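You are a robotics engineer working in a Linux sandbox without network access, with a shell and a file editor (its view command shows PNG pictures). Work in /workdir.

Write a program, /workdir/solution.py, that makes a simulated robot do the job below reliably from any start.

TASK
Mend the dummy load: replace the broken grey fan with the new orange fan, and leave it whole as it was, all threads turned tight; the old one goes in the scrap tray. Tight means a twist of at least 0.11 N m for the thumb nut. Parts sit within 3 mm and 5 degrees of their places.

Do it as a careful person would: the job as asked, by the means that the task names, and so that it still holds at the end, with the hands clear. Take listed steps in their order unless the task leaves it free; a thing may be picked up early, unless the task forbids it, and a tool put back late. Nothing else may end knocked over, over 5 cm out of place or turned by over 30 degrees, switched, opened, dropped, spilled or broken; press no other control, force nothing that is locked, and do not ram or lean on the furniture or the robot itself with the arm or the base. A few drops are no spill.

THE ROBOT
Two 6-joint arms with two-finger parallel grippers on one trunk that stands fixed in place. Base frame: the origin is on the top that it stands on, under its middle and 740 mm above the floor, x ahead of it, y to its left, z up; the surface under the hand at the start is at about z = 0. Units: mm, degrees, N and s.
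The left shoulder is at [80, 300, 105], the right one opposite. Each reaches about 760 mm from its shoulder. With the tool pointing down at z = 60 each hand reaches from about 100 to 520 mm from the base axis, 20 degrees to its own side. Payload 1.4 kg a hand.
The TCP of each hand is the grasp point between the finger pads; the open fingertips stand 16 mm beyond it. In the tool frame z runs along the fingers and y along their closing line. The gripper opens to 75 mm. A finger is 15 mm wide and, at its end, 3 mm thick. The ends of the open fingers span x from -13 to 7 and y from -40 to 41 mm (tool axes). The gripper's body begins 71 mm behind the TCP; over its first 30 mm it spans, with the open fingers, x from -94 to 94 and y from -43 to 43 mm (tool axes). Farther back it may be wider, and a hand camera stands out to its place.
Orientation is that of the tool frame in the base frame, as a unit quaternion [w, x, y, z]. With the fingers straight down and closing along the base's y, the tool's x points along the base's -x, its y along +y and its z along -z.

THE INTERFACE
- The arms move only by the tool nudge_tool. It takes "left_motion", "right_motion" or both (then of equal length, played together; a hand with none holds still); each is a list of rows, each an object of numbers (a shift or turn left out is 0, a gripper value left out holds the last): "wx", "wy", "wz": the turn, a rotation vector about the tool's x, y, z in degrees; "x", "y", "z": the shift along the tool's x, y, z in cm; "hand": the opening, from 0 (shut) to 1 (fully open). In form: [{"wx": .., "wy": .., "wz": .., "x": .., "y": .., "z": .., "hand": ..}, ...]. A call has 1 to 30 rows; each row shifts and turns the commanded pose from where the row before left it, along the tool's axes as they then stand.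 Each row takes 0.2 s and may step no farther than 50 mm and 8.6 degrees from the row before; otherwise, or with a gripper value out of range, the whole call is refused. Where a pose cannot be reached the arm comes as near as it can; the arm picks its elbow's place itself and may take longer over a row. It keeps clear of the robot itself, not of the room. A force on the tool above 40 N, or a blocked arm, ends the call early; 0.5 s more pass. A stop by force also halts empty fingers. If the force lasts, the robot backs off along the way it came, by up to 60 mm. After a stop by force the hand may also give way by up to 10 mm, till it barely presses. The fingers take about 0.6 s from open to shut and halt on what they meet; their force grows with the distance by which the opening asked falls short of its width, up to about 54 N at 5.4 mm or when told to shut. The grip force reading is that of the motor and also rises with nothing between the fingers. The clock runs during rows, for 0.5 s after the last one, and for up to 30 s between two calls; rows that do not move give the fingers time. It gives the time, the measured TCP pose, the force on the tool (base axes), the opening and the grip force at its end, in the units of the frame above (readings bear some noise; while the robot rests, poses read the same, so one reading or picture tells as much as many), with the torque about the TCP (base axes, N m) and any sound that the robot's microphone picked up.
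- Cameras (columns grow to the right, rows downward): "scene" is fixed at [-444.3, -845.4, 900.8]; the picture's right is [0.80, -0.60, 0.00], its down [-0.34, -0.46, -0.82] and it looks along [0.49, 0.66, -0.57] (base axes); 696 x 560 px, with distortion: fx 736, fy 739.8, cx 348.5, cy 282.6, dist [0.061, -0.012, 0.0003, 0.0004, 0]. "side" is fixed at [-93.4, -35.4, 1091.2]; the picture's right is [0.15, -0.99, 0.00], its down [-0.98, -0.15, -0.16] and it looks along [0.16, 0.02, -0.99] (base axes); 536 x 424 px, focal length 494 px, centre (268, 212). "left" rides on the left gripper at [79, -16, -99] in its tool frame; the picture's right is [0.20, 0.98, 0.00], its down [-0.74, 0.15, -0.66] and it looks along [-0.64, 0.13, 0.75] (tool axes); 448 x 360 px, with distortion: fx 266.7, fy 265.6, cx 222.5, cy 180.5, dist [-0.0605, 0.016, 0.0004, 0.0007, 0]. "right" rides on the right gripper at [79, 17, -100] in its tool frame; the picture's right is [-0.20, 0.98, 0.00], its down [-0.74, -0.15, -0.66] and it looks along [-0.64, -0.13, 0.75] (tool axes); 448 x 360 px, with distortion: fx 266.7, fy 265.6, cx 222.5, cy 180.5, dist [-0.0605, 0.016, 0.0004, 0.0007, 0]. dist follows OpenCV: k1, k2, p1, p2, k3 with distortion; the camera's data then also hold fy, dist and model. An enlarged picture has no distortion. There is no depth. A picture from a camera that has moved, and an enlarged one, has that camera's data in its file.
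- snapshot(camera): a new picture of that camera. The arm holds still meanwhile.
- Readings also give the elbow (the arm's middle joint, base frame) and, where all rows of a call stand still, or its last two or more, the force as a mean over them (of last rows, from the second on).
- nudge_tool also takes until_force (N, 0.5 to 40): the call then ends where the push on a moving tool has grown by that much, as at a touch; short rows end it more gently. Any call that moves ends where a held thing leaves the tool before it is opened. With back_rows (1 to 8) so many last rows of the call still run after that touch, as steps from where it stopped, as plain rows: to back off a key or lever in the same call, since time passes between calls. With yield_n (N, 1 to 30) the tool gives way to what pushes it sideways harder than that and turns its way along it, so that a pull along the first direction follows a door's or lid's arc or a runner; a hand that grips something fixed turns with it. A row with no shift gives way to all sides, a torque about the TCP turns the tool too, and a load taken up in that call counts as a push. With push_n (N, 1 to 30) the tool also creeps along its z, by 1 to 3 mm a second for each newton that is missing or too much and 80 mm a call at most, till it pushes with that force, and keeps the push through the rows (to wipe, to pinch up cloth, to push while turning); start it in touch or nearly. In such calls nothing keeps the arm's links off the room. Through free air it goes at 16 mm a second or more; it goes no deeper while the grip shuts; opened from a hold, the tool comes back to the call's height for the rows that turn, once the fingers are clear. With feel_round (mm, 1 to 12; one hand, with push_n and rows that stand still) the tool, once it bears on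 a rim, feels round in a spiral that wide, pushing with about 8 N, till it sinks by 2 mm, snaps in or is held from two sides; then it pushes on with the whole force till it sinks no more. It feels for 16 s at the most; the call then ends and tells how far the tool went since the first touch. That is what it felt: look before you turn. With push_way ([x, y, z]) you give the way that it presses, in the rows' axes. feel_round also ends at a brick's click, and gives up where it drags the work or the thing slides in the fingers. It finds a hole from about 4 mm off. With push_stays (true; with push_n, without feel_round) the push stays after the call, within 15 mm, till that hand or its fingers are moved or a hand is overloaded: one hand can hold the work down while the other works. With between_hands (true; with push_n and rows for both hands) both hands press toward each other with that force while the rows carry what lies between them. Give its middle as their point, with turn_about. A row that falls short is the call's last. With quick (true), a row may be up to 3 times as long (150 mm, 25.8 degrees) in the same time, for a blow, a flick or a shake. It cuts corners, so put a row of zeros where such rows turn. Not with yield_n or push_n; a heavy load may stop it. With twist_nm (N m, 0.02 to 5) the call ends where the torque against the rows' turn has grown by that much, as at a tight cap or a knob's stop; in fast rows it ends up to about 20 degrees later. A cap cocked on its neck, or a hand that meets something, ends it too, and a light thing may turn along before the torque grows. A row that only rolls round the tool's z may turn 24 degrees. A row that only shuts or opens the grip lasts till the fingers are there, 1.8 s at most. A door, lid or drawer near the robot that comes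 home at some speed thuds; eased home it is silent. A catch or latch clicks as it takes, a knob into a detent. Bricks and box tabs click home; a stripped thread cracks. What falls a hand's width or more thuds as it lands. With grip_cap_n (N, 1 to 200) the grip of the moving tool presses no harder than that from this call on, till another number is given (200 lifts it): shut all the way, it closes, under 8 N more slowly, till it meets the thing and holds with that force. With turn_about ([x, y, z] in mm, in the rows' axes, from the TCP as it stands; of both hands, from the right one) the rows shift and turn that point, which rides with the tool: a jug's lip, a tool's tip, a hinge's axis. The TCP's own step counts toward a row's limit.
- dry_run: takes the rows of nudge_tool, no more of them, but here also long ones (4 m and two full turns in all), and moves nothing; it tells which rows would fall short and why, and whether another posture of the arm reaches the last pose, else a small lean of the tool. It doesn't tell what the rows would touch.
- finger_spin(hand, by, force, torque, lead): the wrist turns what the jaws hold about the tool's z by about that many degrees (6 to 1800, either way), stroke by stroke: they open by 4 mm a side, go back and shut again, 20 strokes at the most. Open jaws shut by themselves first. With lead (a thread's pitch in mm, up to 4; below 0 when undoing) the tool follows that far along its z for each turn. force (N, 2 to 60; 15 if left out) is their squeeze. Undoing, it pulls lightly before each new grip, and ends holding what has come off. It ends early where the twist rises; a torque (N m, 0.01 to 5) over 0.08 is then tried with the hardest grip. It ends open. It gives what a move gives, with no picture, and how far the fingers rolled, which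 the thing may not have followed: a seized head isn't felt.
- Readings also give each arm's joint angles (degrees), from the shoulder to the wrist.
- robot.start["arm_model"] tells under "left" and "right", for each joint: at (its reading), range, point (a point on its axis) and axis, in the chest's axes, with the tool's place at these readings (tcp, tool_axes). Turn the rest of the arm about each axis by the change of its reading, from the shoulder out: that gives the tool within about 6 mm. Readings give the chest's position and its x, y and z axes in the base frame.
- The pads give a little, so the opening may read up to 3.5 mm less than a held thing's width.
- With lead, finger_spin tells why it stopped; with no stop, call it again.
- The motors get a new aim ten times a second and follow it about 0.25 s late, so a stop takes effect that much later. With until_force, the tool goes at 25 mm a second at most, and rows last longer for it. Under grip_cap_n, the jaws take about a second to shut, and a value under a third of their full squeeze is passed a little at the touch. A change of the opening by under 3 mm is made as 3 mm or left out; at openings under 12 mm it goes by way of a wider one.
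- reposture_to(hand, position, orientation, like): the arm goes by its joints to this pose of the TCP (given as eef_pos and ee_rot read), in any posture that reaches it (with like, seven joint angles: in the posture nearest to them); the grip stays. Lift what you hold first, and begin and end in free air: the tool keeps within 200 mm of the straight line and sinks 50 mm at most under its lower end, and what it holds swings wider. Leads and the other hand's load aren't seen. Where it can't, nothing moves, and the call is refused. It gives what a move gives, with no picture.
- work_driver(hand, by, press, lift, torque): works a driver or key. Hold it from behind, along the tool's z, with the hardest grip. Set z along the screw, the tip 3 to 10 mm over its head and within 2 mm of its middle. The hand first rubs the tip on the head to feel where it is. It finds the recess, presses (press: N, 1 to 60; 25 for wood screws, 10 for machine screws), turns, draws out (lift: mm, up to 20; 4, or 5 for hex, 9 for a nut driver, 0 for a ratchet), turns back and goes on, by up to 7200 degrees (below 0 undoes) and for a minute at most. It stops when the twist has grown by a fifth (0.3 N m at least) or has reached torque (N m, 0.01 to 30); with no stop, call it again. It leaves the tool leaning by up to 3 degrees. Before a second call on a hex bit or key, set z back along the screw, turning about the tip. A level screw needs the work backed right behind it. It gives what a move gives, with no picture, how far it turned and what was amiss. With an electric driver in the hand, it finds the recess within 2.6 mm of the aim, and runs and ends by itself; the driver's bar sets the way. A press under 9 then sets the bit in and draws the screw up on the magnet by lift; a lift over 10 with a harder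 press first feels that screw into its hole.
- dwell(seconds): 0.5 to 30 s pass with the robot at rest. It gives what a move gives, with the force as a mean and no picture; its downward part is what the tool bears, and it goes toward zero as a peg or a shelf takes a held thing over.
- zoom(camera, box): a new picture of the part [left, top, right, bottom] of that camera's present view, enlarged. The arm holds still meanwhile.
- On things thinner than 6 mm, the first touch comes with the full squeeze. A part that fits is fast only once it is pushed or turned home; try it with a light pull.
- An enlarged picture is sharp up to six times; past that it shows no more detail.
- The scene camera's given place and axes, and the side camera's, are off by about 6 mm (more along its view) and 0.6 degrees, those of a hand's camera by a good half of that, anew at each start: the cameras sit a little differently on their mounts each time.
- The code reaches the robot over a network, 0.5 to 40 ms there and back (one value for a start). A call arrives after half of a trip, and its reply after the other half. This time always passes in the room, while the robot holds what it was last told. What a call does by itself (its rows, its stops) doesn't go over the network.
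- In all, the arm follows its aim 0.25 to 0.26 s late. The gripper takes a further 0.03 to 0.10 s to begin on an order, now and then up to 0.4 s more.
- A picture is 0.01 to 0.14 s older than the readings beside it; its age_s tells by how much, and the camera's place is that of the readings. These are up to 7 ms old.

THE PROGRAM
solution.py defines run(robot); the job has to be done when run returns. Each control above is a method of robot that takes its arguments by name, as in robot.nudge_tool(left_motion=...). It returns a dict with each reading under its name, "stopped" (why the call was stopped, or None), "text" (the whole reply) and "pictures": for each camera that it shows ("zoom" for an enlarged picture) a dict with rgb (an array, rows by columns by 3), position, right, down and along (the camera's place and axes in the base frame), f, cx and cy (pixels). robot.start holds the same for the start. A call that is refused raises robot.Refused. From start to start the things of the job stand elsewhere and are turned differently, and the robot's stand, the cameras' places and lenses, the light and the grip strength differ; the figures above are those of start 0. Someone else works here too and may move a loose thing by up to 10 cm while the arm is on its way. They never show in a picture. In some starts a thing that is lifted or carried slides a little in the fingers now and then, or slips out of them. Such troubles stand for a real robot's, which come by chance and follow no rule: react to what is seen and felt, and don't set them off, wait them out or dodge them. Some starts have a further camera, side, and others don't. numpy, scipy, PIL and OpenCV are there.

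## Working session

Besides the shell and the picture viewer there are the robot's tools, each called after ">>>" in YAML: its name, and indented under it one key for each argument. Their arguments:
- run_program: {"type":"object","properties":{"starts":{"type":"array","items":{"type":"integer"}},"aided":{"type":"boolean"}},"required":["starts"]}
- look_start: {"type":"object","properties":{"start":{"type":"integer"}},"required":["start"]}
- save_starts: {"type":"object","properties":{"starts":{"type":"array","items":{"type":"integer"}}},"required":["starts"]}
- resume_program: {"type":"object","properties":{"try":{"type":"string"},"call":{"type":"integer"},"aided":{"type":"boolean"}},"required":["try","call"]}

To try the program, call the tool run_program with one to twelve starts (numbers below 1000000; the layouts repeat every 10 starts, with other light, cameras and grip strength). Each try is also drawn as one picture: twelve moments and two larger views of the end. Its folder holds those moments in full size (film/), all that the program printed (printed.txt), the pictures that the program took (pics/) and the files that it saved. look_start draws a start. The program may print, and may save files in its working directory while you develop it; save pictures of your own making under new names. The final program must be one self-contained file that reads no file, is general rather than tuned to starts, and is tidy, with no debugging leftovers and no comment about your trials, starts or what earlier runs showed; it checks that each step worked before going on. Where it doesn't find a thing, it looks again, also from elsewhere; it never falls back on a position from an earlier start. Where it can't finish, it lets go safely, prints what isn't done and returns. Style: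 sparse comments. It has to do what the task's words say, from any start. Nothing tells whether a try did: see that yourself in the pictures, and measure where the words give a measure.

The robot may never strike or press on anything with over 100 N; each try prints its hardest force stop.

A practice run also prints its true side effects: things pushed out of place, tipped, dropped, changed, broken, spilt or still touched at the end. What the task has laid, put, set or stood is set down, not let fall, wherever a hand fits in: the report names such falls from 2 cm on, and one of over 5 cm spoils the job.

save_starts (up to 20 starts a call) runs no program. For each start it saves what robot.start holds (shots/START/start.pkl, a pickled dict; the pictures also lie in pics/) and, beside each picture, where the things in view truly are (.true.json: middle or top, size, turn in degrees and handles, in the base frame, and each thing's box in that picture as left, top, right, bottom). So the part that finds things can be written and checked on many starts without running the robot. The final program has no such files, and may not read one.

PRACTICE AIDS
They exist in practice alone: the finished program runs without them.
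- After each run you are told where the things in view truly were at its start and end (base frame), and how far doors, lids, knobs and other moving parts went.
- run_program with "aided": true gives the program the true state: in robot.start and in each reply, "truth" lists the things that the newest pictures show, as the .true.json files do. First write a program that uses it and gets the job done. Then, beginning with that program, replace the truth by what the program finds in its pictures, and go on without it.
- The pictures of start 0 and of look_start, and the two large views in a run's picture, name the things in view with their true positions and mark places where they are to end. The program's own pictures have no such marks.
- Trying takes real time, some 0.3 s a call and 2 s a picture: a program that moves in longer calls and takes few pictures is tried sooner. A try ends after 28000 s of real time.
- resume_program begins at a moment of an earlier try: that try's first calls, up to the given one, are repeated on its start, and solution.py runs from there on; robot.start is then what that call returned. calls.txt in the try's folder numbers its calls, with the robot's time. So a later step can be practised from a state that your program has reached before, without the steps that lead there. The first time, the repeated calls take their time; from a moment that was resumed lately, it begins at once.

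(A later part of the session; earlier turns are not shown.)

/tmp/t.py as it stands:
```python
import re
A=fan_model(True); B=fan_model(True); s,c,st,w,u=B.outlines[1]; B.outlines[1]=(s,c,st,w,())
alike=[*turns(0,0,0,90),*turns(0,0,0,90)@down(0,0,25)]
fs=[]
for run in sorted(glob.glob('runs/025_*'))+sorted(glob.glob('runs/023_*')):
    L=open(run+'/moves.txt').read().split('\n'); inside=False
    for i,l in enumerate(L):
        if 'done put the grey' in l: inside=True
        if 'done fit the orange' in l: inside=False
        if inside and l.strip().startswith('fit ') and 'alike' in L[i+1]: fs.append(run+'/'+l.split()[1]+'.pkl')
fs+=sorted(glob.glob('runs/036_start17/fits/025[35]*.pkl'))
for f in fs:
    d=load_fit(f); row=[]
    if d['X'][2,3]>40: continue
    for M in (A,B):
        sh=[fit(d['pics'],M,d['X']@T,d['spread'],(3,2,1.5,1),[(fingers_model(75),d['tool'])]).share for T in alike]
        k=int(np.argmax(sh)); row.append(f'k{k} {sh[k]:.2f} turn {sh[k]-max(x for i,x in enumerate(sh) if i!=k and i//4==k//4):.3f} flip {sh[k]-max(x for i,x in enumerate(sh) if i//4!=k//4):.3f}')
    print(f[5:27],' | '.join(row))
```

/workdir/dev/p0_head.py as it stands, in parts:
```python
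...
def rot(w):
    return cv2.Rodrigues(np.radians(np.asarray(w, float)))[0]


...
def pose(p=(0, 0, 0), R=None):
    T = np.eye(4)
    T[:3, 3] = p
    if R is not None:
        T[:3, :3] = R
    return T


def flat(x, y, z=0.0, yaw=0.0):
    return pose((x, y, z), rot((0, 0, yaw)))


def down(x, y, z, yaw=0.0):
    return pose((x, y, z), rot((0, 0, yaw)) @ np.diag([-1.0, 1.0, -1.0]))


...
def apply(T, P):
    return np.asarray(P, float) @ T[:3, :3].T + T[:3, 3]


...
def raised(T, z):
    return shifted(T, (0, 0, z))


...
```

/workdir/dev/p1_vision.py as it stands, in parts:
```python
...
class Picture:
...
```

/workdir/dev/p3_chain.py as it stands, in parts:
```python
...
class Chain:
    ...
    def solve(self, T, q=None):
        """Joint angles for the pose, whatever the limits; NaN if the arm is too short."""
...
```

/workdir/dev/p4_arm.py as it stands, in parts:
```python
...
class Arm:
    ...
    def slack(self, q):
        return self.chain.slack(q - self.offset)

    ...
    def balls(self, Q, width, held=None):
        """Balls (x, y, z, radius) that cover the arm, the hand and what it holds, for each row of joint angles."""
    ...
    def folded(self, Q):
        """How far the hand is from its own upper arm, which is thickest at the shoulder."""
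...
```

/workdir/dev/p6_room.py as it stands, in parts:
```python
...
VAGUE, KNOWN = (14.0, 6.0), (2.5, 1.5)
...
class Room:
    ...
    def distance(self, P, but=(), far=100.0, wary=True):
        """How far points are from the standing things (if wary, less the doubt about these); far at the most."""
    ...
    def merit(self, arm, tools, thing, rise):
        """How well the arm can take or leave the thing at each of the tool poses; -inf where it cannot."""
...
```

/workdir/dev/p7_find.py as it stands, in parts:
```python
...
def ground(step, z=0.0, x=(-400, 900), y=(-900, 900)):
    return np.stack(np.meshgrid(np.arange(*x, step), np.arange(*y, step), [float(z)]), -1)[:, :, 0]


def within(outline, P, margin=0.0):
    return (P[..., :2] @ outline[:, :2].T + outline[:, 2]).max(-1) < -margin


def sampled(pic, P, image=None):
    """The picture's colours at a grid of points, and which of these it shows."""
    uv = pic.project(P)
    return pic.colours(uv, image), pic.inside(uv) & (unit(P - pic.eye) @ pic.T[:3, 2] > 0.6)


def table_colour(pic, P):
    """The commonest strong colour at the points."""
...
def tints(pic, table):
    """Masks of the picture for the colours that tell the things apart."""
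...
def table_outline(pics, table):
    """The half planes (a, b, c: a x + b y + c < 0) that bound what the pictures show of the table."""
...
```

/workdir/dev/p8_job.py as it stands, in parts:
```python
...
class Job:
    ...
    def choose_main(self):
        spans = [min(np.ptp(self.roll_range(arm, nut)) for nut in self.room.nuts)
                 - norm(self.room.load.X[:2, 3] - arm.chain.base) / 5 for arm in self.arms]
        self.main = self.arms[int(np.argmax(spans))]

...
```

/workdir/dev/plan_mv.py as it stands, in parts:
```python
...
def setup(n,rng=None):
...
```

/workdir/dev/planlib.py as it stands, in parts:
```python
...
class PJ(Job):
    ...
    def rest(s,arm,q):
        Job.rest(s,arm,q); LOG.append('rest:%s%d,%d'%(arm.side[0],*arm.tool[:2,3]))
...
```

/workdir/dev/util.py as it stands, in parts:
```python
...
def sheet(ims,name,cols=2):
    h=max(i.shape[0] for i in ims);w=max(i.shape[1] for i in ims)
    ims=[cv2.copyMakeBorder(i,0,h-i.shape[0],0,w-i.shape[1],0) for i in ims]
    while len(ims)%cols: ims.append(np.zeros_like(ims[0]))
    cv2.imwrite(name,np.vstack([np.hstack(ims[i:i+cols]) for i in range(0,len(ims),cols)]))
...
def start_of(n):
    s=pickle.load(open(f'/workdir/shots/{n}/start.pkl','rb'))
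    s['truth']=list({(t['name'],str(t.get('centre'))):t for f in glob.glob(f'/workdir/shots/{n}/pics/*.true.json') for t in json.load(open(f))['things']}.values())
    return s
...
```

```bash
cd /workdir; cat dev/plan_mv.py; cat dev/util.py; cat dev/mk dev/build dev/final; cat dev/x14.py; ls shots; ls runs/046_start96 runs/046_start98; cat runs/046_start96/printed.txt runs/046_start98/printed.txt
```

```text
import os
VERB='-v' in sys.argv
import traceback
def say(*a):
    if a[0]=='TROUBLE': LOG.append('!'+a[1][:40])
def brief(): pass
class R:
    def __init__(s,st): s.start=st
    Refused=KeyError
LOG=[]
def tele(self,path,still=1,width=None,**o):
    self.q=np.array(path[-1])-self.offset; self.aim=self.q
    if self.slack(np.array(path)).min()<1: LOG.append('SLACK %.0f'%self.slack(np.array(path)).min())
    if width is not None: self.width=width
    return 'x' if o.get('twist_nm',1)<.2 else None
Arm.follow=tele; Arm.resync=lambda s:None; Arm.nudge=lambda s,*a,**k:None
def _set(s,T,*a,**k): s.go(T); return True
class _Z(dict):
    def __missing__(s,k): return [0,0,0]
Arm.reply=property(lambda s:_Z(),lambda s,v:None)
Arm.settle=_set
def _cal(s): s.calibrated=True; return 1
Arm.calibrate=_cal
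Eyes.measure=lambda s,arm,model,guess,*a,**k:guess
Eyes.in_hand=lambda s,*a,**k:True
class PJ(Job):
    def take(s,arm,thing,grasp):
        def g(w,f=None): arm.width=w or thing.width
        arm.grip=g; LOG.append(f'{arm.side[0]}:{thing.name[:5]}'+('/' if grasp[2,2]>-.99 else '')+('^' if grasp[2,3]>30 else '')+'f%d'%arm.folded(arm.chain.solve(s.room.where(thing)@grasp)[None])[0]); Job.take(s,arm,thing,grasp)
    def bear_down(s,arm,T): s.slide(arm,T); LOG.append('@%d,%d'%(T[0,3],T[1,3]))
    def unscrew(s,nut):
        arm=s.main
        def g(w,f=None): arm.width=w or 20
        arm.grip=g; Job.unscrew(s,nut)
    def rest(s,arm,q):
        Job.rest(s,arm,q); LOG.append('rest:%s%d,%d'%(arm.side[0],*arm.tool[:2,3]))
    def start_thread(s,arm,place):
        a=heading(arm.tool); g=arm.grip; arm.grip=lambda *a:0; Job.start_thread(s,arm,place); arm.grip=g; LOG.append('s%d'%((a-heading(arm.tool))%360)); return True
    def screw(s,nut):
        arm=s.main
        def g(w,f=None): arm.width=w or 20
        arm.grip=g; Job.screw(s,nut)
    def tighten(s,*a): return True
    def look_on_load(s,arm,thing): return gap(thing.home,thing.seat)*(thing not in s.room.nuts)
    def twist(s,arm): return 1
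    def bare(s,*a): return True
    def recover(s,thing): pass
    def travel(s,arm,T,width=None):
        Job.travel(s,arm,T,width)
_route=Room.route
def route(s,arm,T,width):
    try: p=_route(s,arm,T,width)
    except Trouble:
        def who(q):
            P,rad=arm.balls(q[None],max(width,arm.width),arm.held)
            d={t.name:(s.distance(P,[u for u in s.things if u is not t])-rad)[0] for t in s.standing()}
            k=min(d,key=lambda k:d[k].min()); return f'{k} {d[k].min():.0f} ball {d[k].argmin()} all {s.clearance(arm,q[None],width,arm.held,wary=True)[0]:.0f} q {q.round()}'
        if VERB: LOG.append(f'\n   from {arm.tool[:3,3].round()} [{who(arm.joints)}]\n   to {T[:3,3].round()} [{who(arm.chain.solve(T))}]\n')
        raise
    c=s.clearance(arm,p,max(width,arm.width),arm.held,wary=True)
    o=s.overhang(arm,p).max()
    if o>15: LOG.append(f'(o{o:.0f})')
    if c.min()<8: LOG.append(f'(c{c.min():.0f})')
    return p
Room.route=route
def setup(n,rng=None):
    st=start_of(n); j=PJ(R(st)); r=j.room
    if os.environ.get('ADVERSE'):
        for a in j.arms: a.offset=np.random.default_rng(n).normal(0,[.6,.5,.6,0,1.2,2.2])+[0,0,0,float(os.environ['ADVERSE']),0,0]
    for a in j.arms:
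        def g(w,f=None,a=a): a.width=w or 20
        a.grip=g
    for t,name in((r.load,'dummy load'),(r.new,'new orange fan'),(r.tray,'scrap tray'),(r.leaflet,'fan leaflet')):
        t.X=true_pose(st,name) if any(x['name']==name for x in st['truth']) else flat(-180,20,0,90)
    r.table=table_outline([Picture(st['pictures'][k]) for k in('scene','side')],np.array([70.,110,110]))
    if rng is not None:
        things=(r.leaflet,r.load,r.new,r.tray); X0={t:t.X for t in things}; tab=r.table.copy()
        mirror=rng.random()<.5
        if mirror:
            tab[:,1]*=-1
            for t in things: X0[t]=flat(X0[t][0,3],-X0[t][1,3],0,180-yaw_of(X0[t]))
        for _ in range(2000):
            G=turned(flat(*rng.uniform(-35,35,2)),(0,0,rng.uniform(-12,12)),X0[r.load][:3,3])
            n2=tab[:,:2]@G[:2,:2].T; r.table=np.c_[n2,tab[:,2]-n2@G[:2,3]]
            for t in things: t.X=None
            for t in things:
                jit,tw={r.leaflet:(30,15),r.load:(25,180),r.new:(50,180),r.tray:(40,40)}[t]
                X=G@X0[t]; X=flat(*(X[:2,3]+rng.uniform(-jit,jit,2)),0,yaw_of(X)+rng.uniform(-tw,tw)); P=apply(X,t.lattice if t is not r.leaflet else t.model.points)
                if r.distance(P,wary=False).min()<25 or not within(r.table,P,-20).all(): break
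                d=min(norm(X[:2,3]-a.chain.base) for a in j.arms)
                if t is not r.leaflet and not 150<d<(470 if t is r.tray else 340): break
                t.X=X
            else: break
        else: raise SystemExit('no layout')
        LOG.append('M' if mirror else '-')
    j.eyes.move_anchor(r.load.X,VAGUE); return j
def move(j,t,rng):
    r=j.room; X0=t.X; riders=[p for p in r.parts if p.seat is not None] if t is r.load else [r.old] if t is r.tray and r.old.seat is None else []
    for _ in range(500):
        a=rng.uniform(0,2*np.pi); d=rng.uniform(40,100)
        X=flat(*(X0[:2,3]+d*np.array([np.cos(a),np.sin(a)])),0,rng.uniform(0,360)); P=apply(X,np.array(list(itertools.product(*np.linspace(t.lattice[0],t.lattice[-1],12).T))))
        if r.distance(P,[t,*riders],wary=False).min()>12 and within(r.table,P,0).all(): break
    else: return
    t.X=X; t.doubt=VAGUE
    if t is r.load: j.eyes.move_anchor(X,VAGUE); j.choose_main()
    LOG.append(f'<{t.name} to {X[:2,3].round()} y{yaw_of(X):.0f} d{[int(norm(X[:2,3]-a.chain.base)) for a in j.arms]}>')
def case(which,seed,n):
    LOG.clear(); rng=np.random.default_rng(seed*100+n); j=setup(n); r=j.room; j.choose_main()
    t,when={'load':(r.load,rng.choice([0,1,4,6])),'new':(r.new,4),'tray':(r.tray,3),'guard':(r.guard,5),'nut':(r.nuts[0],6)}[which]
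    return j,t,when,rng
if __name__=='__main__':
  which=sys.argv[1]
  for seed in map(int,sys.argv[2:]):
   for n in range(10):
    j,t,when,rng=case(which,seed,n)
    try:
        for k,(name,f,thing) in enumerate(j.steps()[1:]):
            if k==when: LOG.clear(); move(j,t,rng)
            j.insist(f,thing)
        for a in j.arms: j.insist(j.withdraw,a)
    except Trouble as e: LOG.append(f'FAIL {name}: {e}')
    L=[l for i,l in enumerate(LOG) if i==0 or l!=LOG[i-1]]
    print(which,seed,n,' '.join(L),flush=True)
import pickle, glob, json, time, sys
np.set_printoptions(precision=2,suppress=True,linewidth=200)
def overlay(pic,items,z=2):
    im=cv2.resize(np.clip(pic.rgb,0,255).astype(np.uint8)[:,:,::-1],None,fx=z,fy=z,interpolation=cv2.INTER_CUBIC).copy()
    for it in items:
        model,X=it[:2]; others=it[2] if len(it)>2 else ()
        E,uv,n=in_picture(pic,model.edges(X,pic.eye,others),X)
        if not len(E): continue
        off,clear=find_edges(pic,E,uv,n,2)
        for p,o,c in zip(uv,off,clear):
            q=((p+.5)*z-.5)*16
            cv2.circle(im,(int(q[0]),int(q[1])),18,(0,255,255) if (abs(o)<1 and c>.3) else (255,0,255),-1,cv2.LINE_AA,4)
    return im
def sheet(ims,name,cols=2):
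    h=max(i.shape[0] for i in ims);w=max(i.shape[1] for i in ims)
    ims=[cv2.copyMakeBorder(i,0,h-i.shape[0],0,w-i.shape[1],0) for i in ims]
    while len(ims)%cols: ims.append(np.zeros_like(ims[0]))
    cv2.imwrite(name,np.vstack([np.hstack(ims[i:i+cols]) for i in range(0,len(ims),cols)]))
def true_pose(o,name,k=0):
    t=[t for t in o['truth'] if t['name']==name and 'centre' in t][k]
    X=flat(*t['centre'][:2],t['foot_top_z'][0],t['yaw'])
    return X@flat(0,3.5) if name in('new orange fan','broken grey fan') else X
def rpose(o,h):
    q=o[h+'_ee_rot']; return pose(o[h+'_eef_pos'],Rotation.from_quat([q[1],q[2],q[3],q[0]]).as_matrix())
def calib(s,h):
    p=Picture(s['pictures'][h]); p.T=inv(rpose(s,h))@p.T; M=fingers_model(75)
    f=max((fit([p],M,X,[3]*3+[.3]*3,(4,3,2,1),prior=np.eye(4)) for X in sweep(p,M,[np.eye(4)],10)),key=lambda f:f.share)
    return inv(f.X)@p.T

def start_of(n):
    s=pickle.load(open(f'/workdir/shots/{n}/start.pkl','rb'))
    s['truth']=list({(t['name'],str(t.get('centre'))):t for f in glob.glob(f'/workdir/shots/{n}/pics/*.true.json') for t in json.load(open(f))['things']}.values())
    return s
def load_fit(path):
    d=pickle.load(open(path,'rb'))
    pics=[]
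    for p in d['pics']:
        q=Picture.__new__(Picture); q.rgb=p['rgb'].astype(np.float32); q.size=np.array(q.rgb.shape[1::-1]); q.T=p['T'];q.f=p['f'];q.c=p['c'];q.dist=p['dist'];q.smooth=cv2.GaussianBlur(q.rgb,(0,0),.7); pics.append(q)
    d['pics']=pics; return d
def pic_of(p):
    q=Picture.__new__(Picture); q.rgb=p['rgb'].astype(np.float32); q.size=np.array(q.rgb.shape[1::-1]); q.T=p['T'];q.f=p['f'];q.c=p['c'];q.dist=p['dist'];q.smooth=cv2.GaussianBlur(q.rgb,(0,0),.7); return q

def tilt_of(T): return np.degrees(np.arccos(np.clip(T[2,2],-1,1)))
#!/bin/bash
# usage: dev/mk script.py  -> runs the library parts + util + script
cd /workdir; cat dev/p[0-8]_*.py dev/util.py "$1" > /tmp/run_$$.py; shift; python3 /tmp/run_$$.py "$@"; rm /tmp/run_$$.py
#!/bin/bash
cd /workdir; cat dev/p[0-9]_*.py dev/harness.py "$1" > solution.py; python3 -m py_compile solution.py
#!/usr/bin/env python3
import glob,re,py_compile
s=''.join(open(f).read() for f in sorted(glob.glob('/workdir/dev/p[0-8]_*.py')))
out=[]
for l in s.split('\n'):
    if l.strip().startswith('say('): continue
    l=re.sub(r'^(\s*)e = (.*)  # dev$',r'\1\2',l)
    out.append(l)
open('/workdir/solution.py','w').write('\n'.join(out))
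py_compile.compile('/workdir/solution.py',doraise=True)
_look=Job.look
def look(s,arm,thing):
    try: return _look(s,arm,thing)
    except Lost: print('believed',s.room.where(thing)[:3,3].round()); raise
Job.look=look
def run(robot):
    W=time.time(); robot=begin(robot); j=Job(robot); j.do(); print(f'wall {time.time()-W:.0f} cpu {time.process_time():.0f}')
0
1
10
11
12
13
14
15
16
17
18
19
2
29
3
4
5
6
7
8
9
96
98
runs/046_start96:
calls.txt
film
film.png
pics
printed.txt
solution.py

runs/046_start98:
calls.txt
film
film.png
pics
printed.txt
solution.py
Stopped, as the orange fan lies where no hand gets at it. Not done: fit the orange fan, fit the guard, fit and tighten thumb nut 1, fit and tighten thumb nut 2.
Stopped, as there is no room to put the guard down. Not done: take off the guard, put the grey fan in the tray, fit the orange fan, fit the guard, fit and tighten thumb nut 1, fit and tighten thumb nut 2.
```

```bash
cd /workdir; cat > dev/t98.py <<'EOF'
for n in (98,8,18):
    st=start_of(n); print(n,list(st['pictures']))
    pics={c:Picture(d) for c,d in st['pictures'].items()}
    colours=[table_colour(p,ground(8,0,(0,400),(-350,350))) for p in pics.values()]
    col=np.median([c for c in colours if c is not None],0); print(col)
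    fixed=[c for c in pics if c not in('left','right')]
    tab=table_outline([pics[c] for c in fixed],col)
    im=np.zeros((1000,1500,3),np.uint8)
    P=ground(1,0,(-350,650),(-750,750)).transpose(1,0,2)[::-1,::-1]
    ims=[]
    for c,p in pics.items():
        rgb,seen=sampled(p,P[::2,::2])
        im=np.uint8(np.clip(rgb*seen[...,None],0,255))[...,::-1].copy()
        w=within(tab,P[::2,::2]); edge=cv2.morphologyEx(np.uint8(w),cv2.MORPH_GRADIENT,np.ones((3,3)))>0
        im[edge]=(0,0,255); ims.append(im)
    sheet(ims,f'/workdir/v/tab{n}.png')
    for t in st['truth']: print('  ',t['name'],t.get('centre'),t.get('yaw'))
EOF
dev/mk dev/t98.py
```

```text
98 ['scene', 'right', 'left', 'side']
[ 63.   101.51 108.73]
   dummy load [184.0, -133.0, 41.0] -45.0
   new orange fan [261.0, 52.0, 13.0] 66.0
   white fan guard [184.0, -133.0, 81.0] -45.0
   thumb nut [149.0, -133.0, 88.0] -45.0
   thumb nut [219.0, -133.0, 88.0] -45.0
   broken grey fan [182.0, -136.0, 61.0] -45.0
   scrap tray None -89.0
   scrap tray [172.0, 184.0, 14.0] -89.0
   fan leaflet [452.0, -41.0, 133.0] -98.0
8 ['scene', 'right', 'left', 'side']
[ 68.27 105.07 106.08]
   dummy load [184.0, -133.0, 41.0] -45.0
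   new orange fan [261.0, 52.0, 13.0] 66.0
   white fan guard [184.0, -133.0, 81.0] -45.0
   thumb nut [149.0, -133.0, 88.0] -45.0
   thumb nut [219.0, -133.0, 88.0] -45.0
   broken grey fan [182.0, -136.0, 61.0] -45.0
   scrap tray None -89.0
   scrap tray [172.0, 184.0, 14.0] -89.0
   fan leaflet [452.0, -41.0, 133.0] -98.0
18 ['scene', 'right', 'left', 'side']
[ 71.25 107.89 109.  ]
   dummy load [184.0, -133.0, 41.0] -45.0
   new orange fan [261.0, 52.0, 13.0] 66.0
   white fan guard [184.0, -133.0, 81.0] -45.0
   thumb nut [149.0, -133.0, 88.0] -45.0
   thumb nut [219.0, -133.0, 88.0] -45.0
   broken grey fan [182.0, -136.0, 61.0] -45.0
   scrap tray None -89.0
   scrap tray [172.0, 184.0, 14.0] -89.0
   fan leaflet [452.0, -41.0, 133.0] -98.0
```

View /workdir/v/tab98.png

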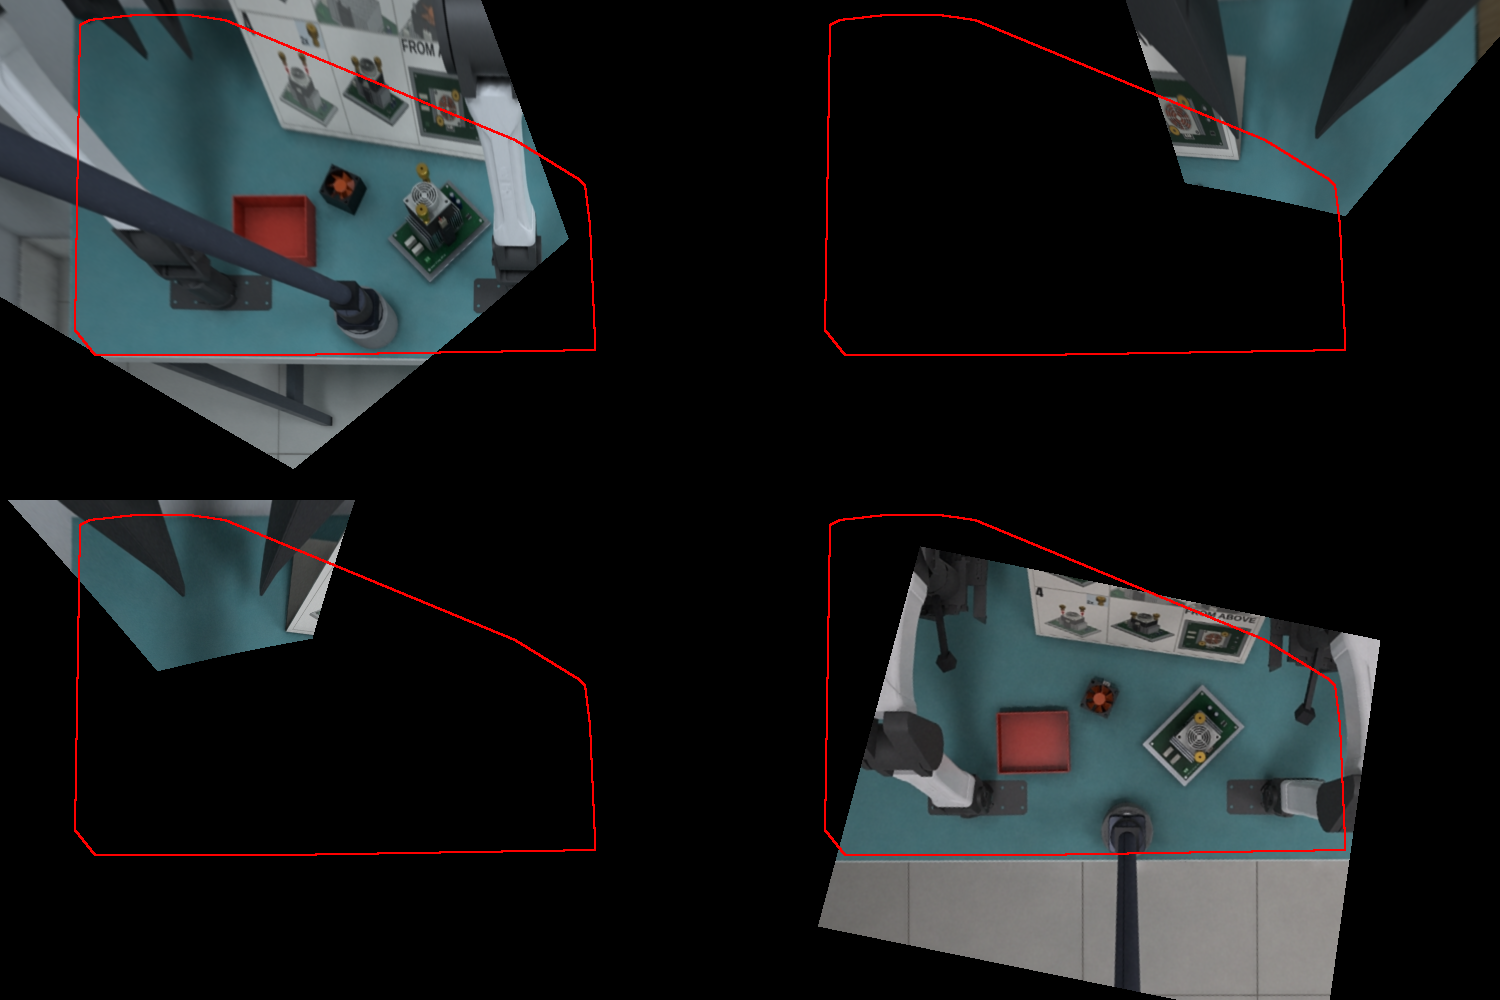

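```bash
cd /workdir; cat dev/p2_models.py | sed -n 1,124p; python3 - <<'EOF'
import pickle
s=pickle.load(open('/workdir/shots/96/start.pkl','rb'))
for k,v in s['arm_model']['right'].items(): print(k,v)
EOF
tail -5 runs/046_start96/calls.txt | cut -c1-200; ls runs/046_start96/pics | tail -12; ls runs/046_start96/film
```

```text
# ---------------------------------------------------------------- the parts

STUDS = ((25.0, 25.0), (-25.0, -25.0))
CORNERS = tuple(itertools.product((25.0, -25.0), repeat=2))
BOARD_TOP, SINK_TOP, FAN_TOP, GUARD_TOP, STUD_TOP = 13.5, 48.0, 73.0, 76.0, 82.0
THREAD, PITCH = 4.3, 0.7
TRAY_FLOOR = 4.0
FLOORS = (0, BOARD_TOP, SINK_TOP, FAN_TOP, GUARD_TOP, FAN_TOP + 15)
TWIST = 0.2


def load_model():
    m = Model((0, 0, 60))
    m.body(box((-85, 85), (-60, 60), (0, 7.5)))
    m.rectangle((-84.9, 84.9), (-59.9, 59.9), 7.5, (0.9, 0, 0.3), 6, 0.3)
    m.body(box((-75, 75), (-52, 52), (12.5, 13.5)), GREENER, 4)
    for y in (14, -6):
        m.body(box((-69.9, -48.2), (y - 4.45, y + 4.45), (13.5, 22.7)), BRIGHT, 4, 0.5)
    for y in (18, 0):
        m.body(lathe(60, y, ((5, 13.5), (5, 27.6)), 12))
        m.ring(60, y, 27.6, 3.5, BRIGHT, 8, 0.5)
    for x, y in itertools.product((-70, 70), (-47, 47)):
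        m.ring(x, y, 14.9, 2.45, BRIGHT, 6, 0.5)
    m.body(box((-42, 42), (-30, 30), (13.5, SINK_TOP)))
    m.body(box((-11, 11), (-41.5, -30), (13.5, 48)))
    for x, y in STUDS:
        m.body(lathe(x, y, ((2, SINK_TOP), (2, STUD_TOP)), 8))
    return m


def guard_model():
    m = Model((0, 0, 8))
    m.body(box((-30.1, 30.1), (-30.1, 30.1), (0, 3)), BRIGHT)
    m.body(lathe(0, 0, ((23, 3), (23, 15))))
    for x, y in CORNERS:
        m.ring(x, y, 3, 2.35, DARK, 8, 0.3)
    for inner, outer, n in ((5.0, 7.8, 12), (9.7, 12.3, 20), (14.2, 16.8, 28), (18.65, 21.0, 36)):
        m.ring(0, 0, 15, inner, BRIGHT, n - 4, 0.8, -1)
        m.ring(0, 0, 15, outer, DARK, n, 0.8, 1)
    return m


def nut_model():
    m = Model((0, 0, 18))
    pieces = [lathe(0, 0, ((9.2, 14.6), (10.18, 15), (10.18, 22.9), (9.28, 24)), 48),
              lathe(0, 0, ((5, 2), (5, 14.6))), lathe(0, 0, ((6.3, 0), (6.3, 2.2), (5, 3.4)))]
    for s in pieces:
        m.body(s, BRASSY, 1.5, 1.0, pieces)
    m.ring(0, 0, 24, 2.3, DARK, 12)
    m.ring(0, 0, 24, 9.3, ANY, 32)
    m.ring(0, 0, 0, 3.0, DARK, 16, 1.5)
    m.ring(0, 0, 0, 6.45, ANY, 20, 0.5)
    return m


def fan_model(orange):
    m = Model((0, 0, 15))
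    frame, plug = box((-30, 30), (-30, 30), (0, 25)), box((-6.75, 6.75), (-36.9, -30), (0, 15))
    m.body(frame, DARK if orange else DULL, 3, 1.0, (plug,))
    m.see_through.append(frame)
    m.body(plug, BRIGHT, 2)
    m.rectangle((-30, 30), (-30, 30), 25, ANY, 3, 0.5)
    for x, y in CORNERS:
        m.ring(x, y, 24.1, 2.55, DARK, 10, 1.0, -1)
        m.ring(x, y, 25, 3.2, DARK, 10, 0.7, 1)
    m.ring(0, 0, 25, 28.2, WARM if orange else ANY, 48, 0.7, 1)
    if orange:
        m.ring(0, 0, 21.7, 12.5, BRIGHT, 28, 1.0, -1)
        for k in range(7):
            R = rot((0, 0, 21.2 + k * 360 / 7))
            m.line(R @ (14, 0, 21.9), R @ (25, 1.7, 21.9), R @ (0, -1, 0), (0.9, 0.3, 0), 2.0)
        for x, y in CORNERS:
            m.ring(x, y, 0, 3.2, DARK, 10, 0.7, 1)
        m.ring(0, 0, 0, 28.2, WARM, 48, 0.7, 1)
        m.ring(0, 0, 0, 12.5, (-0.9, -0.3, 0), 36, 1.5)
        # The hub is orange on top, and has a black cap underneath.
        m.patches = [(circle(0, 0, 21.7, 6, 12), UP, 0.3), (circle(0, 0, 0, 6, 12), -UP, 0.0)]
    else:
        m.ring(0, 0, 22.35, 12.4, BRIGHT, 48, 1.5, -1)
    return m


def tray_model():
    m = Model((0, 0, 14))
    m.outlines.append((box((-70, 70), (-60, 60), (0, 28)), REDDER, 4, 1.0, ()))
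    m.body(box((-70, 70), (-60, 60), (0, TRAY_FLOOR)))
    for sign in (1, -1):
        m.body(box((67 * sign, 70 * sign), (-60, 60), (0, 28)))
        m.body(box((-70, 70), (57 * sign, 60 * sign), (0, 28)))
    m.rectangle((-67, 67), (-57, 57), 28, DARK, 6, 0.5)
    return m


def leaflet_model():
    m = Model((0, 0, 100))
    m.body(Solid([(x, y, z) for x in (-210, 210) for y, z in ((-97, 0), (97, 0), (0, 265))]))
    return m


def stand_model(bases):
    m = Model((0, 0, 200))
    m.body(lathe(0, 0, ((56, 0), (56, 95)), 12))
    m.body(Solid(np.vstack([circle(0, 0, 90, 42, 12), circle(-160, 0, 600, 50, 12)])))
    for x, y in bases:
        m.body(box((x - 47, x + 47), (y - 111, y + 111), (0, 77)))
    return m


def fingers_model(width):
    # z, front x, back x, inner y at the front and at the back, outer y
    levels = ((16, 5.9, -4, 0, 0, 2.65), (13.3, 6.4, -7.9, 0, 0, 3.0), (-10.9, 6.4, -26.4, 0, 0, 7.3),
              (-42, 6.9, -56.9, 1.5, 2.8, 19.7), (-66, 7, -95, 1.5, 3, 26))
    m = Model()
    for side in (1, -1):
        rings = [[(x, side * (width / 2 + y), z) for x, y in ((front, a), (front, out), (back, b), (back, out))]
                 for z, front, back, a, b, out in levels]
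        pieces = [Solid(rings[0] + rings[1] + rings[2]), Solid(rings[2] + rings[3]), Solid(rings[3] + rings[4])]
        m.body(pieces[0], DARK, 1.0, 1.0, pieces)
        m.body(pieces[1], DARK, 2.0, 0.7, pieces)
        m.body(pieces[2])
    m.body(box((-95, 7), (-52, 52), (-101, -66)))
    return m

at [0.58, 4.14, 0.0, 100.03, 76.14, 89.27, 0.72]
range [[-148.0, 173.0], [-88.0, 118.0], [0.0, 0.0], [2.0, 175.0], [-88.0, 88.0], [2.0, 178.0], [-118.0, 118.0]]
point [[60.0, -300.0, -40.9], [80.0, -299.8, 0.0], [80.0, -299.8, 0.0], [99.0, -299.6, 263.3], [351.3, -297.0, 261.6], [390.4, -296.7, 187.3], [350.7, -296.6, 152.3]]
axis [[0.0, 0.0, 1.0], [-0.0101, 1.0, 0.0], [0.0, 0.0, 0.0], [-0.0101, 1.0, 0.0], [-0.0101, 1.0, 0.0], [-0.9999, -0.0101, 0.0053], [-0.0054, 0.0127, -0.9999]]
slides [False, False, False, False, False, False, False]
tcp [306.0, -294.9, 21.5]
tool_axes [[-1.0, 0.0026, 0.0055], [0.0026, 0.9999, 0.0126], [-0.0054, 0.0127, -0.9999]]
289 512.9 s snapshot
290 512.9 s snapshot
291 513.5 s zoom
292 525.6 s nudge_tool
293 529.4 s nudge_tool
324_side.json
324_side.png
325_zoom.json
325_zoom.png
326_right.json
326_right.png
327_scene.json
327_scene.png
328_side.json
328_side.png
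329_zoom.json
329_zoom.png
00_0s.png
01_41s.png
02_68s.png
03_104s.png
04_141s.png
05_198s.png
06_246s.png
07_321s.png
08_423s.png
09_474s.png
10_493s.png
11_529s.png
```

```bash
cd /workdir; sed -n '1,/^def move/p' dev/plan_mv.py | head -n -1 > dev/planlib.py; cat > dev/t96b.py <<'EOF'
j=setup(96); r=j.room; j.choose_main(); print(j.main.side, r.load.X[:2,3], r.tray.X[:2,3], r.leaflet.X[:2,3])
for xy,yaw in (((156,-279),21),((150,-300),0),((160,-300),45),((-11,-130),20),((40,-120),0),((40,-120),45)):
  t=r.new; t.X=flat(*xy,0,yaw); t.doubt=KNOWN
  print(xy,yaw,'dist',r.distance(apply(t.X,t.lattice),[t],wary=False).min().round())
  for arm in j.arms:
    G=[(a,lean,s,z) for a in range(0,360,90) for lean in range(-70,71,10) for s in (-18,-9,0,9,18) for z in (12,18)]
    tools=np.array([t.X@flat(0,0,0,a)@down(s,0,z)@pose(R=rot((0,lean,0)))@pose((0,0,-9)) for a,lean,s,z in G])
    m=r.merit(arm,tools,t,40); Q=arm.chain.solve(tools)
    print(' ',arm.side,'reach',(arm.slack(Q)>3).sum(),'ok',np.isfinite(m).sum(),[(G[i],round(m[i],1)) for i in np.argsort(-m)[:6] if np.isfinite(m[i])])
EOF
cat dev/planlib.py dev/t96b.py > /tmp/t.py; dev/mk /tmp/t.py
```

```text
right [170. -21.] [256. 260.] [ 454. -116.]
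(156, -279) 21 dist 10.0
  left reach 48 ok 0 []
  right reach 315 ok 0 []
(150, -300) 0 dist 13.0
  left reach 44 ok 0 []
  right reach 309 ok 0 []
(160, -300) 45 dist 11.0
  left reach 65 ok 0 []
  right reach 388 ok 9 [((270, 20, 18, 18), np.float64(-1.3)), ((270, 30, 18, 18), np.float64(-1.6)), ((270, 20, 18, 12), np.float64(-1.6)), ((270, 30, 18, 12), np.float64(-2.1)), ((270, 30, 9, 12), np.float64(-2.4)), ((270, 40, 18, 18), np.float64(-3.1))]
(-11, -130) 20 dist 21.0
  left reach 245 ok 22 [((0, 10, 18, 12), np.float64(-0.8)), ((0, 10, 18, 18), np.float64(-0.8)), ((180, -20, -18, 18), np.float64(-1.0)), ((0, 20, 18, 18), np.float64(-1.0)), ((0, 10, 0, 12), np.float64(-1.1)), ((0, 10, 0, 18), np.float64(-1.1))]
  right reach 322 ok 70 [((180, 0, 18, 12), np.float64(0.1)), ((180, 0, 18, 18), np.float64(-0.0)), ((180, 0, 9, 12), np.float64(-0.1)), ((180, 0, -18, 12), np.float64(-0.2)), ((0, 10, 18, 12), np.float64(-0.2)), ((180, 0, 9, 18), np.float64(-0.3))]
(40, -120) 0 dist 24.0
  left reach 301 ok 54 [((0, 0, 9, 18), np.float64(1.0)), ((0, 0, 9, 12), np.float64(1.0)), ((0, 0, 18, 18), np.float64(1.0)), ((0, 0, 18, 12), np.float64(1.0)), ((0, 0, 0, 18), np.float64(0.9)), ((0, 0, 0, 12), np.float64(0.9))]
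  right reach 323 ok 90 [((0, 0, 9, 12), np.float64(0.8)), ((0, 0, 18, 12), np.float64(0.7)), ((0, 0, 0, 12), np.float64(0.7)), ((0, 0, 9, 18), np.float64(0.6)), ((0, 10, -9, 12), np.float64(0.6)), ((0, 0, 18, 18), np.float64(0.5))]
(40, -120) 45 dist 22.0
  left reach 174 ok 2 [((180, -10, -18, 18), np.float64(0.3)), ((180, -10, -18, 12), np.float64(0.3))]
  right reach 382 ok 8 [((0, -10, -18, 12), np.float64(-0.7)), ((0, -10, -18, 18), np.float64(-0.7)), ((0, -20, 0, 18), np.float64(-1.4)), ((0, -20, 0, 12), np.float64(-1.4)), ((0, -20, -9, 18), np.float64(-1.4)), ((0, -20, -9, 12), np.float64(-1.4))]
```

View /workdir/runs/046_start96/pics/328_side.png

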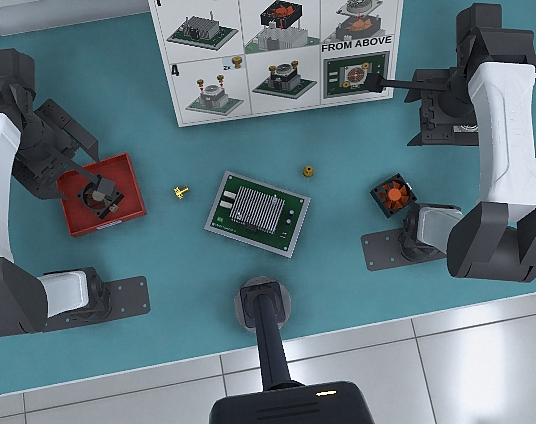

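```bash
cd /workdir; cat > dev/t96b.py <<'EOF'
j=setup(96); r=j.room; j.choose_main()
for xy,yaw in (((156,-279),21),((150,-300),0)):
  t=r.new; t.X=flat(*xy,0,yaw); t.doubt=KNOWN
  for arm in j.arms:
    G=[(a,lean,side,s,z) for a in range(0,360,90) for lean in range(-70,71,10) for side in(0,) for s in (-20,-10,0,10,20) for z in (12,18)]
    tools=np.array([t.X@flat(0,0,0,a)@down(s,0,z)@pose(R=rot((0,lean,0)))@pose((0,0,-9)) for a,lean,side,s,z in G])
    Q=arm.chain.solve(tools); ok=np.flatnonzero((arm.slack(Q)>3)); Q=Q[ok]
    up=arm.slack(arm.chain.solve(raised(tools[ok],20),Q))
    P,radii=arm.balls(Q,75)
    ground_=(P[...,2]-radii-8*(radii>15)).min(1); fold=arm.folded(Q)
    stand=(r.distance(P,[u for u in r.things if u is not r.stand])-radii-8*(radii>15)); rest=(r.distance(P,[t,r.stand])-radii-8*(radii>15)).min(1)
    worst=np.min([ground_,fold,stand.min(1),rest],0)
    print(xy,yaw,arm.side)
    for i in np.argsort(-worst)[:8]: print('  ',G[ok[i]],'g %.0f fold %.0f stand %.0f (ball %d) rest %.0f up %.0f'%(ground_[i],fold[i],stand[i].min(),stand[i].argmin(),rest[i],up[i]),Q[i].round())
EOF
cat dev/planlib.py dev/t96b.py > /tmp/t.py; dev/mk /tmp/t.py; grep -n "folded" -r dev/*.py | grep -v "^dev/p[0-9]\|final_\|plan" | head
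```

```text
(156, -279) 21 left
   (270, -40, 0, 20, 12) g 3 fold 174 stand -14 (ball 34) rest 44 up 52 [82. 53. 57. 30. 98. 10.]
   (270, -40, 0, 20, 18) g 9 fold 174 stand -14 (ball 34) rest 44 up 50 [82. 53. 56. 31. 98. 10.]
   (270, -30, 0, 10, 12) g 4 fold 168 stand -15 (ball 34) rest 37 up -90 [81. 67. 27. 57. 96. 11.]
   (270, -30, 0, 10, 18) g 10 fold 167 stand -15 (ball 34) rest 36 up -90 [81. 69. 23. 59. 96. 11.]
   (270, -50, 0, 20, 18) g -0 fold 177 stand -17 (ball 34) rest 42 up 72 [ 83.  45.  77.   9. 100.   9.]
   (270, -40, 0, 10, 18) g 9 fold 174 stand -18 (ball 34) rest 38 up 55 [82. 50. 62. 29. 98. 10.]
   (270, -40, 0, 10, 12) g 3 fold 174 stand -18 (ball 34) rest 38 up 56 [82. 51. 63. 28. 98. 10.]
   (270, -30, 0, 0, 12) g 4 fold 169 stand -18 (ball 34) rest 37 up 30 [82. 61. 39. 51. 96. 11.]
(156, -279) 21 right
   (270, 40, 0, 20, 12) g 3 fold 1 stand 12 (ball 34) rest 47 up 17 [-41.  13. 138.  66.  72.  22.]
   (270, 40, 0, 20, 18) g 9 fold -2 stand 12 (ball 34) rest 47 up 15 [-41.  12. 138.  67.  72.  22.]
   (0, 30, 0, 20, 18) g 10 fold -1 stand 39 (ball 50) rest -5 up 14 [ 18.  13. 128.  70.  92.  -3.]
   (270, 40, 0, 10, 12) g 3 fold -5 stand 8 (ball 34) rest 47 up 18 [-39.  11. 140.  65.  71.  24.]
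   (270, 50, 0, 10, 18) g -6 fold -0 stand 11 (ball 34) rest 47 up 14 [-42.  21. 136.  69.  69.  18.]
   (270, 50, 0, 20, 18) g -6 fold 7 stand 14 (ball 34) rest 47 up 13 [-43.  23. 134.  70.  70.  18.]
   (270, 50, 0, 0, 18) g -6 fold -6 stand 7 (ball 34) rest 47 up 15 [-40.  20. 138.  68.  68.  19.]
   (0, 30, 0, 20, 12) g 4 fold -0 stand 39 (ball 50) rest -7 up 15 [ 18.  14. 128.  68.  92.  -3.]
(150, -300) 0 left
   (270, -50, 0, 20, 12) g -6 fold 177 stand -19 (ball 33) rest 30 up 65 [80. 50. 69. 11. 82. -6.]
   (270, -50, 0, -10, 12) g -6 fold 177 stand -19 (ball 33) rest 4 up 76 [79. 43. 82.  6. 82. -7.]
   (270, -50, 0, 10, 12) g -6 fold 177 stand -19 (ball 33) rest 21 up 69 [80. 48. 74.  9. 82. -7.]
   (270, -30, 0, -10, 12) g 4 fold 168 stand -19 (ball 34) rest 23 up -90 [81. 67. 28. 56. 85. -8.]
   (270, -40, 0, -10, 12) g 3 fold 174 stand -19 (ball 34) rest 7 up 57 [80. 50. 63. 27. 84. -8.]
   (270, -40, 0, 10, 12) g 3 fold 173 stand -19 (ball 34) rest 25 up 46 [80. 56. 52. 32. 84. -7.]
   (270, -40, 0, 0, 18) g 9 fold 174 stand -19 (ball 34) rest 16 up 51 [80. 53. 57. 31. 84. -8.]
   (270, -50, 0, 10, 18) g -0 fold 177 stand -19 (ball 34) rest 21 up 69 [80. 47. 73. 10. 82. -7.]
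(150, -300) 0 right
   (0, 30, 0, 10, 12) g 4 fold -11 stand 40 (ball 50) rest -5 up 16 [  0.  10. 133.  67.  90.   0.]
   (0, 30, 0, 10, 18) g 10 fold -11 stand 40 (ball 50) rest -3 up 14 [  0.   9. 132.  69.  90.   0.]
   (0, 30, 0, 20, 18) g 10 fold -4 stand 40 (ball 50) rest -12 up 14 [  0.  11. 130.  69.  90.   0.]
   (0, 30, 0, 20, 12) g 4 fold -4 stand 39 (ball 50) rest -14 up 15 [  0.  12. 130.  68.  90.   0.]
   (0, 40, 0, -10, 12) g 3 fold -15 stand 25 (ball 19) rest -12 up 13 [  0.  17. 132.  70.  90.   0.]
   (0, 40, 0, -10, 18) g 9 fold -15 stand 25 (ball 19) rest -10 up 11 [  0.  16. 132.  72.  90.   0.]
   (0, 30, 0, 0, 18) g 10 fold -19 stand 35 (ball 1) rest 7 up 14 [  0.   7. 134.  68.  90.   0.]
   (0, 30, 0, 0, 12) g 4 fold -19 stand 35 (ball 1) rest 5 up 16 [  0.   8. 135.  67.  90.   0.]
dev/mvlib.py:28:        arm.grip=g; LOG.append(f'{arm.side[0]}:{thing.name[:5]}'+('/' if grasp[2,2]>-.99 else '')+('^' if grasp[2,3]>30 else '')+'f%d'%arm.folded(arm.chain.solve(s.room.where(thing)@grasp)[None])[0]); Job.take(s,arm,thing,grasp)
dev/t96b.py:10:    ground_=(P[...,2]-radii-8*(radii>15)).min(1); fold=arm.folded(Q)
```

View /workdir/runs/046_start96/pics/327_scene.png

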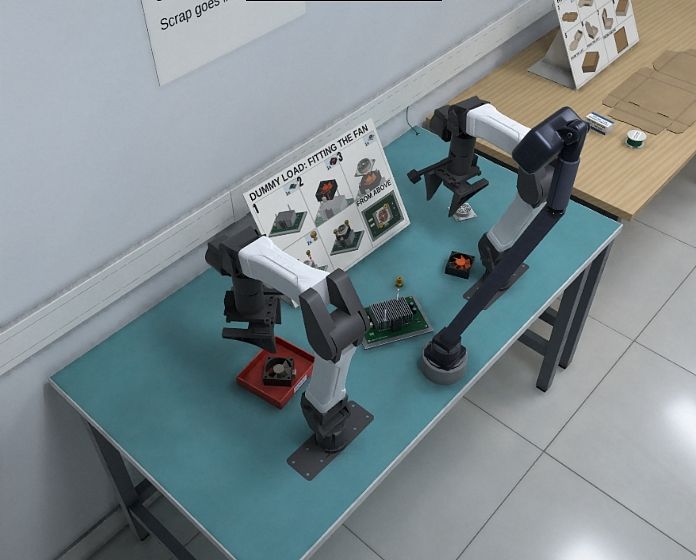

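```bash
cd /workdir; mkdir -p dev/bak46; cp dev/p[0-8]_*.py dev/bak46/; cat dev/ed.py; sed -n 1,60p dev/p1_vision.py; cat > dev/t98.py <<'EOF'
def outline2(pics, table, doubts):
    P = ground(10)
    found = np.zeros(P.shape[:2], bool)
    for pic,doubt in zip(pics,doubts):
        r=int(pic.f[0]*np.radians(doubt))
        mask=cv2.erode(tints(pic, table)["table"], cv2.getStructuringElement(cv2.MORPH_ELLIPSE,(2*r+1,2*r+1)))
        shown, seen = sampled(pic, P, mask)
        found |= cv2.erode(np.uint8((shown > 0.5) & seen), np.ones((3, 3))) > 0
    return ConvexHull(P[found][:, :2]).equations
ims=[]
for n in [int(a) for a in sys.argv[1:]]:
    st=start_of(n)
    pics={c:Picture(d) for c,d in st['pictures'].items()}
    colours=[table_colour(p,ground(8,0,(0,400),(-350,350))) for p in pics.values()]
    col=np.median([c for c in colours if c is not None],0)
    P=ground(4,0,(-250,850),(-900,900)).transpose(1,0,2)[::-1,::-1]
    im=np.zeros(P.shape,np.uint8)
    for c in('left','right','scene','side'):
        if c in pics:
            rgb,seen=sampled(pics[c],P); t=sampled(pics[c],P,tints(pics[c],col)['table'])[0]>.5
            m=seen&(t|(im.sum(-1)==0)) if c in('left','right') else seen&(t|(im.sum(-1)==0))
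            im[m]=np.uint8(np.clip(rgb[m],0,255))[...,::-1]
    for tab,cc in((table_outline([pics['scene']],col),(0,0,255)),(outline2([pics[c] for c in('scene','left','right')],col,(0,4,4)),(0,255,255))):
        w=within(tab,P); edge=cv2.morphologyEx(np.uint8(w),cv2.MORPH_GRADIENT,np.ones((2,2)))>0
        im[edge]=cc
    cv2.putText(im,str(n)+(' s' if 'side' in pics else ''),(5,20),0,.6,(255,255,255),2)
    ims.append(im)
sheet(ims,'/workdir/v/tabs.png',4)
EOF
dev/mk dev/t98.py 0 1 2 3 4 5 6 7 8 9 10 11 12 13 14 15 16 17 18 19 29 96 98
```

```text
def edit(p,*pairs):
    p='/workdir/dev/'+p; s=open(p).read()
    for a,b in pairs:
        assert s.count(a)==1,(p,s.count(a),a)
        s=s.replace(a,b)
    open(p,'w').write(s)

# ---------------------------------------------------------------- pictures and edge models

class Picture:
    def __init__(self, data):
        self.rgb = np.asarray(data["rgb"], np.float32)
        self.size = np.array(self.rgb.shape[1::-1])
        axes = np.array([data["right"], data["down"], data["along"]]).T
        self.T = pose(data["position"], nearest_rotation(axes))
        self.f = np.array([data["f"], data.get("fy", data["f"])])
        self.c = np.array([data["cx"], data["cy"]]) - 0.5
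        self.dist = np.array(data.get("dist", np.zeros(5)), float)
        self.smooth = cv2.GaussianBlur(self.rgb, (0, 0), 0.7)

    @property
    def eye(self):
        return self.T[:3, 3]

    def depth(self, P):
        return (P - self.eye) @ self.T[:3, 2]

    def project(self, P):
        Q = (np.asarray(P, float) - self.eye) @ self.T[:3, :3]
        x, y = np.moveaxis(np.clip(Q[..., :2] / np.maximum(Q[..., 2:], 1.0), -3, 3), -1, 0)
        k1, k2, p1, p2, k3 = self.dist
        r2 = np.minimum(x * x + y * y, 2.0)
        k = 1 + r2 * (k1 + r2 * (k2 + r2 * k3))
        return np.stack([x * k + 2 * p1 * x * y + p2 * (r2 + 2 * x * x),
                         y * k + 2 * p2 * x * y + p1 * (r2 + 2 * y * y)], -1) * self.f + self.c

    def ray(self, uv):
        q = ((np.asarray(uv, float) - self.c) / self.f).reshape(-1, 1, 2)
        q = cv2.undistortPoints(q, np.eye(3), self.dist).reshape(-1, 2)
        return unit(np.c_[q, np.ones(len(q))] @ self.T[:3, :3].T).reshape(np.shape(uv)[:-1] + (3,))

    def at_height(self, uv, z):
        d = self.ray(uv)
        return self.eye + d * (z - self.eye[2]) / np.minimum(d[..., 2:], -1e-3)

    def inside(self, uv, margin=2):
        return np.all((uv >= margin) & (uv <= self.size - 1 - margin), -1)

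    def colours(self, uv, image=None):
        m = np.asarray(uv, np.float32).reshape(len(uv), -1, 2)
        image = self.smooth if image is None else image
        out = cv2.remap(image, m, None, cv2.INTER_LINEAR, borderMode=cv2.BORDER_REPLICATE)
        return out.reshape(np.shape(uv)[:-1] + image.shape[2:])


class Solid:
    """A convex body, given by its corner points."""

    def __init__(self, points):
        self.points = np.asarray(points, float)
        self.planes = np.unique(ConvexHull(self.points).equations.round(5), axis=0)

    def crossed(self, eye, P, far=1.0, grow=0.0):
        """Which of the sight lines from eye to P (up to far times that length) pass through the body."""
        slope = (P - eye) @ self.planes[:, :3].T
        slope[np.abs(slope) < 1e-9] = 1e-9
```

View /workdir/v/tabs.png

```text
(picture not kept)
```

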